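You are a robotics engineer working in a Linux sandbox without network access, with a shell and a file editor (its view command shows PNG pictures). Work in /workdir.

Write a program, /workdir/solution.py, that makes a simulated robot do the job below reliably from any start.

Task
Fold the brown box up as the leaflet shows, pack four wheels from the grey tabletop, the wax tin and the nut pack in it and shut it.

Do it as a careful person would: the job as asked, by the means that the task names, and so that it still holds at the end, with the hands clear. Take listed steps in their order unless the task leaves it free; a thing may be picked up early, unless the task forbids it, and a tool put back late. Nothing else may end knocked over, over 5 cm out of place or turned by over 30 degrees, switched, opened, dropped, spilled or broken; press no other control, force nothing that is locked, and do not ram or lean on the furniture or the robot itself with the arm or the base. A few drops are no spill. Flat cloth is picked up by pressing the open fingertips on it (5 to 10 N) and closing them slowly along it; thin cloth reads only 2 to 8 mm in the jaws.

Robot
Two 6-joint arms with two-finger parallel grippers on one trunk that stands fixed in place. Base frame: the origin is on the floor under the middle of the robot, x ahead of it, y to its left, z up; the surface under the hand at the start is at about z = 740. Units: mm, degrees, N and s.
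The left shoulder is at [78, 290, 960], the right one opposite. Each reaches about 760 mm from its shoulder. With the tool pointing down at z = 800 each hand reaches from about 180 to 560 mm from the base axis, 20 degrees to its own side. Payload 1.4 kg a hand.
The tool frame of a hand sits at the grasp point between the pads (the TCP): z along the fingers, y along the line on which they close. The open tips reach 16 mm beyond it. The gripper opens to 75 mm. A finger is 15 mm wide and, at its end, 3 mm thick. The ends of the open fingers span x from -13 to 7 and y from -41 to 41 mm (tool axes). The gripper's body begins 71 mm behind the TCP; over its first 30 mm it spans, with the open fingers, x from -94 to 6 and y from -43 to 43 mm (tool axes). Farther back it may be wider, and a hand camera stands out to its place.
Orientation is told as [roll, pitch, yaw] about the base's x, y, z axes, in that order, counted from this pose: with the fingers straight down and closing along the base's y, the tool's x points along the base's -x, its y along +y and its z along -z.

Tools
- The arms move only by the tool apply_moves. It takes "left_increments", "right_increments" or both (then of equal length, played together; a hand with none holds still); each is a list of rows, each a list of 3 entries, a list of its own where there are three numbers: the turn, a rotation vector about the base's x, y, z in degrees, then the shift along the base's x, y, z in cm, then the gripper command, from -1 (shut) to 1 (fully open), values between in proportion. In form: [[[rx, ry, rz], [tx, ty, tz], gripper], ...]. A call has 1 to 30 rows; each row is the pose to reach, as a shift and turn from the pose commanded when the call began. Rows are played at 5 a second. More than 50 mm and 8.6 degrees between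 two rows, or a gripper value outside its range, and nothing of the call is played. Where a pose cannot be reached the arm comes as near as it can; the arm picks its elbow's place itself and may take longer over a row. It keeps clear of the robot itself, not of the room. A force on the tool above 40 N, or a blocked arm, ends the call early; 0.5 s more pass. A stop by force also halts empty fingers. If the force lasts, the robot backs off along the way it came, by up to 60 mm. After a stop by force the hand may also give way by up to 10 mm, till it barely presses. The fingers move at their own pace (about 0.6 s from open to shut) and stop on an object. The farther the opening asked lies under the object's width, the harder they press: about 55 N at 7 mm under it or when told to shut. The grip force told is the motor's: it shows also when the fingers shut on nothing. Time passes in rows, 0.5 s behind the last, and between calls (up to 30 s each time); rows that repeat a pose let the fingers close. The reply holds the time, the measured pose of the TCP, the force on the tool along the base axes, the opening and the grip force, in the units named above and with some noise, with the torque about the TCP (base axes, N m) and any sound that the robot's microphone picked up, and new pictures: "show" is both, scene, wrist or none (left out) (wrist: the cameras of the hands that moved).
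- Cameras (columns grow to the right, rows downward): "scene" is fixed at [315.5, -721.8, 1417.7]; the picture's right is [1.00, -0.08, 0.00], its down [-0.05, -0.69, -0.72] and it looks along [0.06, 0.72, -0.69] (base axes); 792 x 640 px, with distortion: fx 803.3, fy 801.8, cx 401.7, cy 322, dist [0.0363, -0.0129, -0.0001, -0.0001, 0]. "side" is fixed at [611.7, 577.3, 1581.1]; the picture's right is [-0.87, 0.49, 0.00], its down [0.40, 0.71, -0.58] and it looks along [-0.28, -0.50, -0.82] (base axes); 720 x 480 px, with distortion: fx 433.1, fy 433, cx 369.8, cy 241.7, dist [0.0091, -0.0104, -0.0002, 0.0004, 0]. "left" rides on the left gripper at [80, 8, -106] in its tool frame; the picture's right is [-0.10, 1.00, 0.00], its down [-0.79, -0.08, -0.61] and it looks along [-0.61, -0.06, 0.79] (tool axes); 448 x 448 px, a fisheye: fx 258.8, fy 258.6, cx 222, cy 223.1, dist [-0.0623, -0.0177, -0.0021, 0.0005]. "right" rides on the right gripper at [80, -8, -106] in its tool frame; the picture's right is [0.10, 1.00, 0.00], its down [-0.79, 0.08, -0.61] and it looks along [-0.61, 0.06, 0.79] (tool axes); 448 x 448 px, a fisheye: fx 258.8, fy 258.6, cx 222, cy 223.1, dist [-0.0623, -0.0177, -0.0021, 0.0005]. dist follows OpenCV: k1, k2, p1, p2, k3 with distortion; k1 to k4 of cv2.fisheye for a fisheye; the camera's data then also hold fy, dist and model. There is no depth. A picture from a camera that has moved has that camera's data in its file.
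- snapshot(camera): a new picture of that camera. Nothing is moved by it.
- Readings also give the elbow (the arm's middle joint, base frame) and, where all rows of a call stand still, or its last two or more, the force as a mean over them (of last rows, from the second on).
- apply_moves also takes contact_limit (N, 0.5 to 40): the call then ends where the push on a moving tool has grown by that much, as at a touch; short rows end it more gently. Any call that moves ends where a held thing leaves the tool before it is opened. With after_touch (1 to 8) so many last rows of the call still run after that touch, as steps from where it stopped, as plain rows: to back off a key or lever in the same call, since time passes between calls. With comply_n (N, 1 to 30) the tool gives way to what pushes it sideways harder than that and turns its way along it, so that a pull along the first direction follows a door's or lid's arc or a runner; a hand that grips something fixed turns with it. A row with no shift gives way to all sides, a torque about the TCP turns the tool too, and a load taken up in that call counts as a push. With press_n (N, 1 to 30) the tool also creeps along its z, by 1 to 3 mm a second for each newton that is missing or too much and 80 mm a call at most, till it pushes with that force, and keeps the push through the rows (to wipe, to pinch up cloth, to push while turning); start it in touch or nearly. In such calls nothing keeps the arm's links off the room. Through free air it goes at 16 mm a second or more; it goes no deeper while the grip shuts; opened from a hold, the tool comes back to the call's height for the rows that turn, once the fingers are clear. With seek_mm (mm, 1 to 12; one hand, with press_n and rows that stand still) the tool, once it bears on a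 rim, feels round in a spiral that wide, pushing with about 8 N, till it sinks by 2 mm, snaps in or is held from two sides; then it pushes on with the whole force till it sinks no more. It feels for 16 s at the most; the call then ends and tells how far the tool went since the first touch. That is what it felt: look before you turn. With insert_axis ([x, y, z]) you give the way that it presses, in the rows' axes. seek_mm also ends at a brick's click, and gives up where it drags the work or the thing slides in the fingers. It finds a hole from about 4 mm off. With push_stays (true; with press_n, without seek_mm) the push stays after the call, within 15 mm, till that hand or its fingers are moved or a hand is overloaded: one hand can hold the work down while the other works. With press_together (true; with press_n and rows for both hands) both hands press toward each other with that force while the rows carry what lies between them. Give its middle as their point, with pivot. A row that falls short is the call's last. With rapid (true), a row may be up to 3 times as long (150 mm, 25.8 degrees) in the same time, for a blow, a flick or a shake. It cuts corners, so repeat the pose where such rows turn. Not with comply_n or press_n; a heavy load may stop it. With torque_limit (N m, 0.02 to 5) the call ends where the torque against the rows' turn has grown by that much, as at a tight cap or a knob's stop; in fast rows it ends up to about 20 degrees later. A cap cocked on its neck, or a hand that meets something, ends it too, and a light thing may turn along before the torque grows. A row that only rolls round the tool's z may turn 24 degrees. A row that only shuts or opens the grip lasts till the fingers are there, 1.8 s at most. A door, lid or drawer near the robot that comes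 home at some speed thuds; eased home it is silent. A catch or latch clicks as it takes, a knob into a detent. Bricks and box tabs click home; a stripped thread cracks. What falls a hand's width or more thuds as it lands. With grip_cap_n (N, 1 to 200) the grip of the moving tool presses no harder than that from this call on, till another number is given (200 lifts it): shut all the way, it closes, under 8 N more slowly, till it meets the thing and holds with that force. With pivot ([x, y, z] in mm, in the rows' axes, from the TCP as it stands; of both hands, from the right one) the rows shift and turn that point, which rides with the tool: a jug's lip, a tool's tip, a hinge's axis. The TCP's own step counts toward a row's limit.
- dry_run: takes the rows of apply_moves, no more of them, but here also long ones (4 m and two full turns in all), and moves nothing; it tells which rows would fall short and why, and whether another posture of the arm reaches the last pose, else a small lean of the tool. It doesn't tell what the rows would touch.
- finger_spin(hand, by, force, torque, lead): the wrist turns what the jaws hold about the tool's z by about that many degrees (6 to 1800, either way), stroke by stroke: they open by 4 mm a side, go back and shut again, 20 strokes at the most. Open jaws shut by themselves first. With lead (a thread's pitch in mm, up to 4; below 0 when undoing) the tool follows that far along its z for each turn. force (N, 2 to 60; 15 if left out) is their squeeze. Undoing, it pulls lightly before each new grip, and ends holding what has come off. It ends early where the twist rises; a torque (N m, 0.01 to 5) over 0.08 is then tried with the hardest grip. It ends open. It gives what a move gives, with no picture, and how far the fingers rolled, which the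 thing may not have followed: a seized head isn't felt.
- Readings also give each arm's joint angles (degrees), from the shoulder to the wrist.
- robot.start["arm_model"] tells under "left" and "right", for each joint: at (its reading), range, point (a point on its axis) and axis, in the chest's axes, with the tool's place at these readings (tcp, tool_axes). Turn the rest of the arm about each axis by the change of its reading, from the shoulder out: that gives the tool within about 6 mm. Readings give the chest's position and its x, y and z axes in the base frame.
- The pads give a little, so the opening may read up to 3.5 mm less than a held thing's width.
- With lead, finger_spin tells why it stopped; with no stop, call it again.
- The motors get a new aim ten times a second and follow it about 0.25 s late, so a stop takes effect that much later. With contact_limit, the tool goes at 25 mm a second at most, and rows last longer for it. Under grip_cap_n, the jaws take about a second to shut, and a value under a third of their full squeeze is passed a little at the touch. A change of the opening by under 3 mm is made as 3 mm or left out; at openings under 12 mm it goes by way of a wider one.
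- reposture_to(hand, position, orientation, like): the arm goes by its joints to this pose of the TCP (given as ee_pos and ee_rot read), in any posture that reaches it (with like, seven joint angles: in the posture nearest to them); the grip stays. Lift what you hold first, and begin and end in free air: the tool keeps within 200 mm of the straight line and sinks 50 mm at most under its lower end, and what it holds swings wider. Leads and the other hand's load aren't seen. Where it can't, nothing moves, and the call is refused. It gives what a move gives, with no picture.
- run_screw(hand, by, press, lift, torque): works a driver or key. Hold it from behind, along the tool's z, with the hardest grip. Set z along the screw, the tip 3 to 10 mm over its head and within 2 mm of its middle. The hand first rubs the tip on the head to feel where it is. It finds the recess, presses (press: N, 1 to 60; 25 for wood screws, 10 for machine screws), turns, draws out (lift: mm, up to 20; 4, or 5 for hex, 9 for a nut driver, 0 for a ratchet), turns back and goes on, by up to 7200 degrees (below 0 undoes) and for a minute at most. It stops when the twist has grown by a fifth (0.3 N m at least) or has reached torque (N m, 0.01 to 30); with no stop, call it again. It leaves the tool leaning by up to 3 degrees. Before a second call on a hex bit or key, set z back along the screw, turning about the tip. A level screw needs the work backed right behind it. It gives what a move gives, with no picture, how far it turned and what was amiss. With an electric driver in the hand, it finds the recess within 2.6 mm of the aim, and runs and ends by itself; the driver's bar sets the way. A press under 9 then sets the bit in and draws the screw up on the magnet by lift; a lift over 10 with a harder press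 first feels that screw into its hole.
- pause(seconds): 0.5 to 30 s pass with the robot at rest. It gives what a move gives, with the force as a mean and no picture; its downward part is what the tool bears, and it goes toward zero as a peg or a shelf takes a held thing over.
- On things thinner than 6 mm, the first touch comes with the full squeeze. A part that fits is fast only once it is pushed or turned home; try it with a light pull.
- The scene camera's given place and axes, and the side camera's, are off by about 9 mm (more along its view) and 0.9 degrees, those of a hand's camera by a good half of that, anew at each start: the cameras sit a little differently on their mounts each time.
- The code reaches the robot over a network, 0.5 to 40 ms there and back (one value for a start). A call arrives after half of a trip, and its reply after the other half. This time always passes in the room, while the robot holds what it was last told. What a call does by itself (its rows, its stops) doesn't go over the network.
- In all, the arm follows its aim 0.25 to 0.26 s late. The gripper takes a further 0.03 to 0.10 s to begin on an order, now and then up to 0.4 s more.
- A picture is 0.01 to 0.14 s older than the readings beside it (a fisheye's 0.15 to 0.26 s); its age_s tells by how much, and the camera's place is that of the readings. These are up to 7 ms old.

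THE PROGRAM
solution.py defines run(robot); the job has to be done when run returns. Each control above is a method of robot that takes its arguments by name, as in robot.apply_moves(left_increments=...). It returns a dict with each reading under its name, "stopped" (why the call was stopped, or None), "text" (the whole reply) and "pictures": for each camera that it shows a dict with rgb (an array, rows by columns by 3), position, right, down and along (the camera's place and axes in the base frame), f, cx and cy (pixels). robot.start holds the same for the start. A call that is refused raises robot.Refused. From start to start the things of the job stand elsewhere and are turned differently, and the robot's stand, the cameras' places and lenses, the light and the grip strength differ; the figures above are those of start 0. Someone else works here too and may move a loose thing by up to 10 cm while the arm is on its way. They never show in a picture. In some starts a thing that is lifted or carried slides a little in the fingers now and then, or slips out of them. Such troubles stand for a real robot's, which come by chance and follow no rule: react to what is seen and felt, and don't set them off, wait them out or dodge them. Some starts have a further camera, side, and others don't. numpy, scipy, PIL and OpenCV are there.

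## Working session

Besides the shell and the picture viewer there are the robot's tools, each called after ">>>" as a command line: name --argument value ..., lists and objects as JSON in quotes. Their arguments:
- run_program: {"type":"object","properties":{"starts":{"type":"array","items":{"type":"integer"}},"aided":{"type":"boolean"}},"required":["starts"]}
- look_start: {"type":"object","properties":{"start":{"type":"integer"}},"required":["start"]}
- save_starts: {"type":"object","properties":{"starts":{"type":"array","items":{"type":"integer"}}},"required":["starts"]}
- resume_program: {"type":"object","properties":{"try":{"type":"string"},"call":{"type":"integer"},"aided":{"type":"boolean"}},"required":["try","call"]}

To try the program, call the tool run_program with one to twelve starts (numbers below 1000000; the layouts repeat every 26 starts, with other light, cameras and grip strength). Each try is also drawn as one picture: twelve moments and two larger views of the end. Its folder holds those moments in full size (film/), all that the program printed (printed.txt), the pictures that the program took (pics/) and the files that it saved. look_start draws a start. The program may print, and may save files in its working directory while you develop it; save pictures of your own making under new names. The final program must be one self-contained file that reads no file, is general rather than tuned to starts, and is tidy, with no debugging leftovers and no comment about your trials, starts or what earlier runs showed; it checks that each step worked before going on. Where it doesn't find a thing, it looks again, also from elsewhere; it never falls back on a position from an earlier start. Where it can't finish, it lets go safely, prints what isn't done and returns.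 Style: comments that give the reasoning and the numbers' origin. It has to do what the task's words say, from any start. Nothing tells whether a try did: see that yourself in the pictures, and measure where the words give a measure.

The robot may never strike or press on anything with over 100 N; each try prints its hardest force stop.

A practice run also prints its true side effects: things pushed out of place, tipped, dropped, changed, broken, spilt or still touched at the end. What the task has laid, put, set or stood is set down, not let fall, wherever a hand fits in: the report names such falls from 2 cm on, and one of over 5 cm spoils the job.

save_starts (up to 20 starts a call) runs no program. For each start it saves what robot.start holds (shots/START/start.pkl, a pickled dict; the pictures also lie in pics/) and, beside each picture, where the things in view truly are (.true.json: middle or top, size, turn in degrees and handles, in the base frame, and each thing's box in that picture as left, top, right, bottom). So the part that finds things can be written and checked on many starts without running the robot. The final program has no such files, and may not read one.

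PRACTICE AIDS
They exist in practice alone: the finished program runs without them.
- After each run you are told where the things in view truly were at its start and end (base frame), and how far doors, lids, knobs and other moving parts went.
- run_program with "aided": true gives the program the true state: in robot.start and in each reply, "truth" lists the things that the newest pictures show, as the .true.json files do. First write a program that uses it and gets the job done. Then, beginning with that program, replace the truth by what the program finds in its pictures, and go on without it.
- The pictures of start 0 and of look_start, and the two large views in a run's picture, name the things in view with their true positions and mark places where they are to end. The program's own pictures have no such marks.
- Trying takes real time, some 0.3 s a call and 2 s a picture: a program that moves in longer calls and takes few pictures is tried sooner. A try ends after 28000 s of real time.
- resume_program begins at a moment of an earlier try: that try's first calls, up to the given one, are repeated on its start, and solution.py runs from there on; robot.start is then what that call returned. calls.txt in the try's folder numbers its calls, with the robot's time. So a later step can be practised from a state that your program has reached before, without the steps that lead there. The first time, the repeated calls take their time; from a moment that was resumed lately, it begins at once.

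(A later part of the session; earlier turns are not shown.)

```bash
cd /workdir && cat src/e_pack.py src/g_job.py dev/dbg.py mk.sh
```

```text
# ---------------------------------------------------------------- moving the wheels, the tin and the pack

HOVER = 70 * Z          # a thing lifted so far clears the walls by 20 mm
GRIP_LEAN = 20          # a finger has one straight and one 45 degree edge; leant so, it is narrow both ways
PARKING_LEANS = (GRIP_LEAN, 32, 42, -8)     # more for a thing far off, less for one by the robot's base
# Beside the room that the box sweeps while it is folded, and within easy reach.
PARKING = {"left": [(x, y) for x in range(290, 451, 20) for y in range(240, 401, 20) if x + y / 4 <= 510],
           "right": [(x, y) for x in range(335, 436, 20) for y in range(-490, -409, 20)]}
# In the box (inside: x -73.5 to 77, y +-110): the wings need 6 mm along the sides, the flap 4 mm along the front
# wall, and a finger 15 mm beside each thing. Name, x, y and the hand's yaw.
PACKING = [("wheel", 36, -58, 0), ("wheel", -32, -58, 0), ("wheel", 36, 58, 0), ("wheel", -32, 58, 0),
           ("wax tin", -27, 0, 90), ("nut pack", 36, 0, 90)]


def gripping(place, yaw, lean, opening):
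    """The fingers' ends 9 mm above the underside of a thing that stands there."""
    rot = leaning(yaw, lean)
    return Aim(place, rot, opening, TIP - 9 * rot[2])


def in_the_way(thing):
    x, y, _ = thing.place
    return y < 225 if KINDS[thing.name].hand == "left" else y > np.interp(x, [400, 480], [-380, -420])


class Packer(Worker):
    def __init__(self, robot):
        super().__init__(robot)
        self.tried_grips = []       # a grip that failed is not chosen again while there is another

    def in_box(self, place):
        rot, origin = self.belief.box()
        return (place - origin) @ rot

    def sight(self, views):
        return [thing for view in views for name in KINDS for thing in find_things(view, name)]

    def search(self, hand, enough):
        """Look over that hand's side of the table, from one place after another, till enough is seen."""
        s, things = SIGN[hand], []
        for x, y in ((400, 250 * s - 50), (300, 300 * s - 50), (520, 200 * s - 50), (380, -30), (400, 420 * s)):
            things += self.sight([self.look_at(hand, A([x, y, TABLE]), 220)])
            if not enough(merged(things)):
                things += self.sight(self.hands.look(self.fixed_cameras))
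            if enough(merged(things)):
                return merged(things)
        raise Unfinished(f"not all things for the {hand} hand were found")

    def obstacles(self, things, but):
        rims = [thing.rim() for thing in things if np.linalg.norm(thing.place - but.place) > 25]
        return np.vstack([rim_points(self.belief.frames()), *rims])

    def plan_grip(self, thing, things, leans, lengthwise=False):
        """The tightness, yaw and lean of the roomiest grip on a thing."""
        hand, (length, width, _) = KINDS[thing.name].hand, KINDS[thing.name].size
        natural, obstacles = heading(hand, thing.place), self.obstacles(things, thing)
        yaws = np.arange(0, 360, 10) if length == width else thing.yaw + 90 + np.arange(0, 360, 180 if lengthwise else 90)
        opening = 75 if np.abs(self.in_box(thing.place)[:2] / [HALF_X, HALF_Y]).max() > 1 else length + 12

        def cost(yaw, lean):
            grip = gripping(thing.place, yaw, lean, opening)
            tight = max(self.tightness(hand, grip, obstacles, 10), self.tightness(hand, grip.but(HOVER)))
            failed = sum(np.linalg.norm(old.place - grip.place) < 15 and np.linalg.norm(old.rot - grip.rot) < 0.4 for old in self.tried_grips)
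            return tight + 8 * failed + (1 - cos(yaw - natural)) + abs(lean - GRIP_LEAN) / 10

        return min((cost(yaw, lean), yaw, lean, opening) for yaw in yaws for lean in leans)

    def pick(self, thing, things, leans, lengthwise=False):
        """Hover over a thing, look again and take it. Returns the hand's lean, and its yaw less the thing's."""
        hand, size = KINDS[thing.name].hand, KINDS[thing.name].size
        for _ in range(3):
            _, yaw, lean, opening = self.plan_grip(thing, things, leans, lengthwise)
            seen = self.sight([self.look_from(hand, gripping(thing.place, yaw, lean, opening).but(HOVER), height=100)])
            near = [other for other in seen if other.name == thing.name and np.linalg.norm(other.place - thing.place) < 40]
            if not near:
                raise Unfinished(f"the {thing.name} is no longer where it was seen")
            expected, thing, things = thing, merged(near)[0], merged(seen + things)
            swing = 0 if size[0] == size[1] else (thing.yaw - expected.yaw + 90) % 180 - 90
            if np.linalg.norm(thing.place - expected.place) < 15 and abs(swing) < 15 and thing.doubt < 5:
                break
        grip = gripping(thing.place, yaw + swing, lean, opening)
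        self.tried_grips.append(grip)
        self.go(hand, grip.but(35 * Z), speed=100)
        self.go(hand, grip, speed=30, rest=1)
        if self.miss(hand)[2] < -5:
            raise Unfinished(f"a finger landed on something beside the {thing.name}")
        self.go(hand, grip.but(opening=0), grip_cap_n=25, rest=5)
        self.go(hand, grip.but(HOVER, opening=0), speed=100)
        if not size[1] - 7 < self.opening(hand) < size[0] + 3:
            raise Unfinished(f"the {thing.name} is not between the jaws")
        self.tried_grips.pop()
        return lean, yaw + swing - thing.yaw

    def set_down(self, hand, aim):
        """Lower what the hand holds till it stands, and leave it. Returns how much too high it stood."""
        self.go(hand, aim.but(HOVER), aim.but(35 * Z), speed=100)
        self.go(hand, aim.but(-2 * Z), speed=30, rest=1)
        short, free = -self.miss(hand)[2], aim.but(place=self.hands.place(hand, aim.point), opening=self.opening(hand) + 10)
        self.go(hand, free, rest=2)
        self.go(hand, free.but(HOVER), speed=100, rest=2, show="wrist")
        return short

    def park(self, thing, things):
        """Move a thing to the nearest free place at the side. The pack is left lengthwise between the jaws of an unturned hand."""
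        hand, (length, width, _) = KINDS[thing.name].hand, KINDS[thing.name].size
        others = A([other.place for other in things if other is not thing] + [np.zeros(3)])
        places = np.insert(A(PARKING[hand], float), 2, TABLE, axis=1)
        place = places[np.argmin(np.linalg.norm(places - thing.place, axis=1) + 20 * np.maximum(90 - cdist(places, others).min(1), 0))]
        lean, twist = self.pick(thing, things, PARKING_LEANS)
        best = heading(hand, place) + (0 if length == width or abs(sin(twist)) > 0.7 else 90)
        aims = [gripping(place, best + more, lean, 75) for more in sorted(range(-120, 121, 15), key=abs)]
        aim = min(aims, key=lambda aim: self.tightness(hand, aim, self.obstacles(things, thing), 10)).but(opening=0)
        self.travel(hand, aim.but(HOVER), height=100)
        self.set_down(hand, aim)

    def clear_table(self):
        """Put the things aside that lie where the box is folded, or so far off that the hand must lean to reach them."""
        for hand in SIGN:
            names = [name for name, kind in KINDS.items() if kind.hand == hand]
            for _ in range(12):
                things = self.search(hand, lambda seen: sum(thing.name in names for thing in seen) == sum(KINDS[name].count for name in names))
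                awkward = [thing for thing in things if thing.name in names and (in_the_way(thing) or self.plan_grip(thing, [], [GRIP_LEAN], True)[0] > 10)]
                if not awkward:
                    break
                try:
                    self.park(min(awkward, key=lambda thing: self.plan_grip(thing, things, PARKING_LEANS)[0]), things)
                except Unfinished as trouble:
                    self.recover(trouble)
            else:
                raise Unfinished("the table could not be cleared for folding")
            self.go_home(hand)

    def recover(self, trouble):
        print("trying again, since", trouble)
        self.let_go()

    def is_packed(self, thing, number=None):
        """Whether it lies at one of the places meant for its kind, or at that one."""
        return any(name == thing.name and np.linalg.norm(self.in_box(thing.place)[:2] - [x, y]) < 12
                   for name, x, y, _ in (PACKING if number is None else PACKING[number:number + 1]))

    def pack_one(self, number):
        name, x, y, yaw = PACKING[number]
        hand = KINDS[name].hand

        def loose(things):
            return [thing for thing in things if thing.name == name and not self.is_packed(thing)]

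        things = self.search(hand, loose)
        cost, thing = min(((self.plan_grip(thing, things, [GRIP_LEAN], True)[0], thing) for thing in loose(things)), key=lambda pair: pair[0])
        if cost > 40:
            self.park(thing, things)
            return False
        self.pick(thing, things, [GRIP_LEAN], True)
        aim = gripping(self.at((x, y, CARD), DOWN, 0).place, self.belief.x[YAW] + yaw, GRIP_LEAN, 0)
        view = self.look_from(hand, aim.but(HOVER), height=100)
        self.belief.box_may_have_moved(2, 0.5)
        self.belief.track([view])
        # The thing may have slid in the fingers: aim with its middle as the camera sees it now.
        expected = self.hands.place(hand, aim.point)
        slid = [held.place - expected for held in find_things(view, name, expected[2]) if held.doubt < 4 and np.linalg.norm(held.place - expected) < 20]
        aim = aim.but(place=self.at((x, y, CARD), DOWN, 0).place, point=aim.point + sum(slid[:1], np.zeros(3)) @ aim.rot)
        short = self.set_down(hand, aim)
        return short < 12 and any(self.is_packed(thing, number) for thing in self.sight(self.hands.look([hand])))

    def pack(self):
        for number, (name, _, _, _) in enumerate(PACKING):
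            self.go_home(OTHER[KINDS[name].hand])
            for _ in range(5):
                try:
                    if self.pack_one(number):
                        break
                except Unfinished as trouble:
                    self.recover(trouble)
            else:
                raise Unfinished(f"a {name} could not be packed")
        self.go_home("right")


# ---------------------------------------------------------------- the job

PACKING_PLACE = (370, -20, -40)     # the lid points away from both hands' ways into the box
SHUTTING_PLACE = (425, -25, -116)   # the front wall faces the left hand and the lid the right


class Job(Folder, Packer):
    def attempt(self, step, done, creases=(), tries=4):
        """Do a step, which begins and ends with the hands clear, and look. Do it again while it isn't done."""
        for _ in range(tries):
            if done():
                return
            try:
                step()
            except Unfinished as trouble:
                self.recover(trouble)
            self.observe(SIGN, creases)
        if not done():
            raise Unfinished(f"it did not work in {tries} tries")

    def fold(self, step, least):
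        """A step that is to leave these creases folded by at least so much."""
        self.attempt(step, lambda: all(self.angle(name) >= angle for name, angle in least.items()), list(least))

    def bring(self, pose):
        self.attempt(lambda: self.move_box(pose), lambda: self.is_near(pose))

    def plan(self):
        """The steps in the leaflet's order."""
        yield "find the flat box", self.survey
        yield "make room for folding", self.clear_table
        yield "slide the flat box into place", lambda: self.attempt(self.drag_blank, lambda: self.is_near(self.lifting_place(), (18, 35, 1)))
        yield "fold the right side up", lambda: self.fold(self.fold_right_side, {"right side": 72, "right back ear": -20})
        yield "fold the left side up", lambda: self.fold(self.fold_left_side, {"left side": 72})
        for side in ("right", "left"):
            yield f"fold the {side} front ear in", lambda side=side: self.fold(lambda: self.fold_ear(side, "front"), {side + " front ear": 70})
        yield "fold and lock the front wall", lambda: self.fold(self.fold_front_wall, {"front wall": 80, "wall top": 60, "inner wall": 60})
        for side in ("right", "left"):
            yield f"fold the {side} back ear in", lambda side=side: self.fold(lambda: self.fold_ear(side, "back"), {side + " back ear": 70})
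        yield "raise the back wall and the lid", lambda: self.fold(self.raise_lid, {"back wall": 22})
        for side in ("right", "left"):
            yield f"fold the {side} wing", lambda side=side: self.fold(lambda: self.fold_wing(side), {side + " lid wing": 78})
        yield "fold the lid's flap", lambda: self.fold(self.fold_flap, {"lid flap": 55})
        yield "turn the box for packing", lambda: self.bring(PACKING_PLACE)
        yield "pack the wheels, the wax tin and the nut pack", self.pack
        yield "turn the box for shutting", lambda: self.bring(SHUTTING_PLACE)
        yield "shut the lid", lambda: self.fold(self.shut_lid, {"back wall": 80, "lid": 80})

# ======== dev helpers
import pickle, time, sys, traceback
np.set_printoptions(precision=1, suppress=True, linewidth=200)
SHORT={'right side':'sR','left side':'sL','right front ear':'feR','left front ear':'feL','right back ear':'beR','left back ear':'beL','front wall':'F','wall top':'T','inner wall':'I','back wall':'B','lid':'L','right lid wing':'wR','left lid wing':'wL','lid flap':'fl'}
def finger_edges(opening):
    behind = np.arange(0, 66, 1.5); thick = np.interp(behind, [0, 25, 65], [3, 6.5, 23])
    return np.vstack([np.c_[x + 0 * behind, s * (opening / 2 + y * thick), TIP[2] - behind] for x in (6.7, -13 - behind) for y in (0, 1) for s in (1, -1)])
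def truth(reply):
    out={}
    for t in reply.get('truth',[]):
        if t['name']=='brown box': out['box']=(*t['centre'],(t['yaw']+270)%360-180,t['tilt'])
        elif 'now' in t: out[t['name'][10:]]=t['now']
    T={t['name'][10:]:t for t in reply.get('truth',[])}
    if 'box' in out and not out['box'][4] and 'back wall' not in out:
        Q=turn(out['box'][3]*Z); o=A(out['box'][:3]); loc=lambda p:(A(p)-o)@Q-[81.5,0,.5]
        if 'lid' in T: p=loc(T['lid']['pivot']); out['back wall']=np.degrees(np.arctan2(p[2],p[0]))
    return out
def tstr(reply):
    return ' '.join('%s=%s'%(SHORT.get(k,k), ('%.0f'%v) if k!='box' else ','.join('%.0f'%a for a in v)) for k,v in truth(reply).items() if k=='box' or abs(v)>=1.5 and not(k in QUIET and abs(v-90)<8))
def odd(r):
    return [l[:200] for l in r['text'].split('\n') if l.strip() and not l.startswith(('time','stops so far','left_','right_','left joints','right joints','chest','truth')) and 'png' not in l and 'icture' not in l]
fmt=lambda v:','.join('%.0f'%x for x in v)
FAKE=False; QUIET=(); STATE=None; TRACE={}; STOP=None
SKIP=('go','roll','pinch','travel','draw_back','braced','follow','both','touch','withdraw','go_home','look_from','<lambda>','<listcomp>')
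class Spy:
    "passes calls on; keeps the newest truth and counts the calls"
    def __init__(s,robot): s.r=robot; s.start=robot.start; s.Refused=robot.Refused; s.t={}; s.things=[]; s.when=None
    def __getattr__(s,name):
        def call(**kw):
            r=getattr(s.r,name)(**kw)
            if r.get('pictures') and r.get('truth'):
                s.t.update(truth(r)); s.things=[t for t in r['truth'] if t['name'] in KINDS]
            return r
        return call
class Dev(Job):
    trace=0
    def __init__(s,robot,state=None):
        robot=robot if FAKE else Spy(robot)
        Job.__init__(s,robot); s.r=robot; s.b=s.belief; s.h=s.hands; s.n=0
        if state:
            s.b.__dict__.update(state['b']); s.__dict__.update(state.get('j',{})); s.h.stopped=set(state.get('stopped',()))
            for h in SIGN:
                a=s.h.arms[h]; a.command,a.joints,a.lead,d=state[h]; a.aim=Aim(**d)
    def state(s):
        return {'b':s.b.__dict__,'stopped':s.h.stopped,'j':{k:v for k,v in s.__dict__.items() if k not in('r','b','h','belief','hands','trace','n')},**{h:(a.command,a.joints,a.lead,a.aim.__dict__) for h,a in s.h.arms.items()}}
    def save(s,name):
        if FAKE: return
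        s.h.reply=s.r.pause(seconds=0.5); pickle.dump(s.state(),open(name+'.pkl','wb')); print('SAVED',name,'t',s.h.reply['time'])
    def rep(s,h,tag=''):
        Q,o=s.b.box(); a=s.h.aim(h); r=s.h.reply
        print(tag,h[0],fmt((a.place-o)@Q),'d',fmt((s.h.place(h,a.point)-a.place)@Q),'F',fmt(A(r[h+'_ft_force'])@Q),'w%.0f'%r[h+'_opening'],tstr(r) if r['pictures'] else '', *odd(r))
    def log(s):
        s.n+=1; pickle.dump((s.b.__dict__,s.h.reply),open('log%02d.pkl'%s.n,'wb'))
    def both(s,paths,**kw):
        f=sys._getframe(1)
        while f.f_code.co_name in SKIP: f=f.f_back
        trace=TRACE.get(f.f_code.co_name,s.trace)
        if trace>1 and kw.get('show','none')=='none': kw['show']='scene' if trace==2 else 'both'
        err=None
        try: Job.both(s,paths,**kw)
        except Unfinished as e: err=e
        if FAKE:
            s.r.report(s,paths,f)
            if err: raise err
            return
        if trace>1: s.log()
        if trace or err or odd(s.h.reply):
            for h in list(paths)[:1 if trace else 2]: s.rep(h,'  %d %s:%d'%(s.n,f.f_code.co_name[:10],f.f_lineno))
        if err: raise err
    def go_home(s,hand):
        stopped=hand in s.h.stopped
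        if stopped and not FAKE:
            s.h.stopped.remove(hand); Job.go_home(s,hand); s.h.stopped.add(hand); m=s.miss(hand)
            if np.linalg.norm(m)>3: print('  resync',hand,m)
        Job.go_home(s,hand)
    def observe(s,*a,**k):
        x=s.b.x.copy(); before=s.b.angles()
        if not FAKE: s.r.t={}; s.h.reply={**s.h.reply,'pictures':{}}
        track=s.b.track
        def spy(views,*aa,**kk):
            if not FAKE:
                s.n+=1; pickle.dump((dict(x=s.b.x,cov=s.b.cov),[{k:v for k,v in w.__dict__.items() if k in('name','picture','joints','opening','mount')} for w in views],s.b.table_colours,s.r.t),open('obs%02d.pkl'%s.n,'wb'))
                return track(views,*aa,**kk)
            return 1
        s.b.track=spy
        try: sh=Job.observe(s,*a,**k)
        finally: del s.b.track
        if FAKE: return sh
        t=s.r.t; an=s.b.angles()
        print(' ',s.n,'OBS',fmt(x[POSE]),'->',fmt(s.b.x[POSE]),'err',s.b.x[POSE]-A(t['box'])[[0,1,3]] if 'box' in t else None,'%.0f%%'%(100*sh),
              ' '.join('%s=%.0f/%s'%(SHORT[k],an[k],'%.0f'%t[k] if k in t else '?') for k in an if (k in t and abs(t[k]-an[k])>4) or abs(before[k]-an[k])>4 or k in (a[1] if len(a)>1 else ())))
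        return sh
    def pick(s,thing,things,*a):
        if not FAKE: print('  pick',thing.name,fmt(thing.place[:2]),fmt(s.plan_grip(thing,things,*a)))
        return Job.pick(s,thing,things,*a)
    def set_down(s,hand,aim):
        short=Job.set_down(s,hand,aim)
        if not FAKE and s.r.things:
            t=min(s.r.things,key=lambda t:np.linalg.norm(A(t['centre'][:2])-aim.place[:2]))
            print('  set',t['name'],fmt(aim.place[:2]),'err',fmt(A(t['centre'][:2])-aim.place[:2]),'z',t['centre'][2],'tilt',t['tilt'],'short %.1f'%short,'slid',fmt(aim.point-gripping(Z,0,20,0).point))
        return short
def run(robot):
    d=Dev(robot,STATE); first=STATE['j']['stage'] if STATE else 0; t0=time.time()
    for i,(name,step) in enumerate(d.plan()):
        if i<first: continue
        if STOP is not None and i>=STOP: break
        d.stage=i
        if i>first: d.save('s%d'%i)
        print('== %d %s (real %.0f)'%(i,name,time.time()-t0))
        try: step()
        except Unfinished as e:
            print('FAILED',name,e); d.let_go(); return
        except Exception:
            traceback.print_exc(file=sys.stdout); print('FAILED',name); return
        if i==0 and not FAKE: print('  box',d.b.x[POSE],'true',d.r.t.get('box'),'errors',d.b.joint_error('left'),d.b.joint_error('right'))
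    d.stage=i+(STOP is None); d.save('s%d'%d.stage); print('ALL DONE')
#!/bin/bash
# mk.sh 'python settings' [RUN STATE] : build solution.py for dev; with RUN/STATE embeds that state and prints the call to resume from
cat src/[a-y]_*.py dev/dbg.py > solution.py
if [ -f "$1" ]; then cat "$1" >> solution.py; else echo "$1" >> solution.py; fi
if [ -n "$2" ]; then
python3 - "$2" "$3" <<'P'
import sys,glob,base64,re
run=sorted(glob.glob('runs/%s*'%sys.argv[1]))[0]
open('solution.py','a').write('\nimport base64\nSTATE=pickle.loads(base64.b64decode(%r))\n'%base64.b64encode(open(f'{run}/{sys.argv[2]}.pkl','rb').read()))
t=re.search(r'SAVED %s t ([\d.]+)'%sys.argv[2],open(run+'/printed.txt').read()).group(1)
print(run,t,[l[:60] for l in open(run+'/calls.txt') if re.search(r'\b%s\b'%re.escape(t),l[:40])])
P
fi
python3 -m py_compile solution.py
```

```bash
cd /workdir && sed -n 135,225p src/b_see.py; nproc; free -g
```

```text
               "scene": [6, 6, 9, 0.7, 0.7, 0.7], "side": [6, 6, 9, 0.7, 0.7, 0.7]}
    for hand in SIGN:
        spreads[hand + " offset"] = [0.8, 1.0, 1.0, 2.5, 2.5, 3.5]          # constant errors of the joint readings
        spreads[hand + " flex"] = [0.12, 0.18, 0.18, 0.3, 0.3, 0.3]         # their share that changes with posture
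        spreads[hand] = [3.5, 3.5, 3.5, 0.5, 0.5, 0.5]                      # the camera on its mount
    ends = np.cumsum([len(spread) for spread in spreads.values()])
    slices = {name: slice(end - len(spread), end) for (name, spread), end in zip(spreads.items(), ends)}
    return slices, np.concatenate(list(spreads.values()))


AT, FIRST_SPREAD = state_layout()
YAW = AT["box"].stop - 1
POSE = [0, 1, YAW]                  # where the box's x, y and yaw sit in the state


class Belief:
    """A Kalman filter over the box's pose, its crease angles, and the errors of arms and cameras.

    The hands are up to 6 degrees from where they are read, which is far too much for 3 mm card.
    Fitting the blank's outline in the hands' pictures measures those errors along with the box.
    """

    def __init__(self):
        self.x = np.zeros(len(FIRST_SPREAD))
        self.cov = np.diag(FIRST_SPREAD ** 2)
        self.table_colours, self.last_joints = {}, {}

    # ----- reading the state

    def box(self):
        x, y, z, roll, pitch, yaw = self.x[AT["box"]]
        return turn([roll, pitch, 0]) @ turn(yaw * Z), A([x, y, TABLE + z])

    def angles(self):
        return dict(zip(CREASES, self.x[AT["creases"]]))

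    def frames(self):
        return panel_frames(self.angles(), *self.box())

    def joint_error(self, hand):
        return self.x[AT[hand + " offset"]] + self.x[AT[hand + " flex"]]

    def place_camera(self, view):
        """Set the view's eye and axes to where its camera is believed to be."""
        error = self.x[AT[view.name]]
        if view.name in SIGN:
            tcp, rot, _, _ = forward(view.name, view.joints[view.name] + self.joint_error(view.name))
            eye, axes = tcp + rot @ view.mount[0], rot @ view.mount[1]
        else:
            eye, axes = given_pose(view.picture)
        view.eye, view.axes = eye + axes @ error[:3], axes @ turn(error[3:])

    def view(self, name, reply):
        view = View(name, reply)
        self.place_camera(view)
        table = view.table_colour()
        if table is not None:
            self.table_colours[name] = table
        view.balance(self.table_colours.get(name, np.full(3, 120.0)))
        return view

    def hidden(self, view, points):
        """Which points the arms hide."""
        hidden = np.zeros(len(points), bool)
        for hand in SIGN:
            balls = arm_spheres(hand, view.joints[hand] + self.joint_error(hand), view.opening[hand])
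            if hand == view.name:
                hidden |= behind_balls(view.eye, points, balls[np.linalg.norm(balls[:, :3] - view.eye, axis=1) > 75], 3)
            else:
                hidden |= behind_balls(view.eye, points, balls, 10)
        return hidden

    # ----- changing the state

    def assume(self, index, value, spread):
        """Forget what was known about one unknown."""
        self.x[index] = value
        self.cov[index, :] = self.cov[:, index] = 0
        self.cov[index, index] = spread ** 2

    def assume_crease(self, name, angle, spread):
        self.assume(AT["creases"].start + CREASES.index(name), angle, spread)

    def assume_box(self, x, y, yaw, distance, angle):
        for index, value, spread in zip(POSE, (x, y, yaw), (distance, distance, angle)):
            self.assume(index, value, spread)

    def box_may_have_moved(self, distance, angle):
        self.cov[POSE, POSE] += A([distance, distance, angle]) ** 2

    def arm_has_moved(self, hand, joints):
2
               total        used        free      shared  buff/cache   available
Mem:               3           0           3           0           0           3
Swap:              0           0           0
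```

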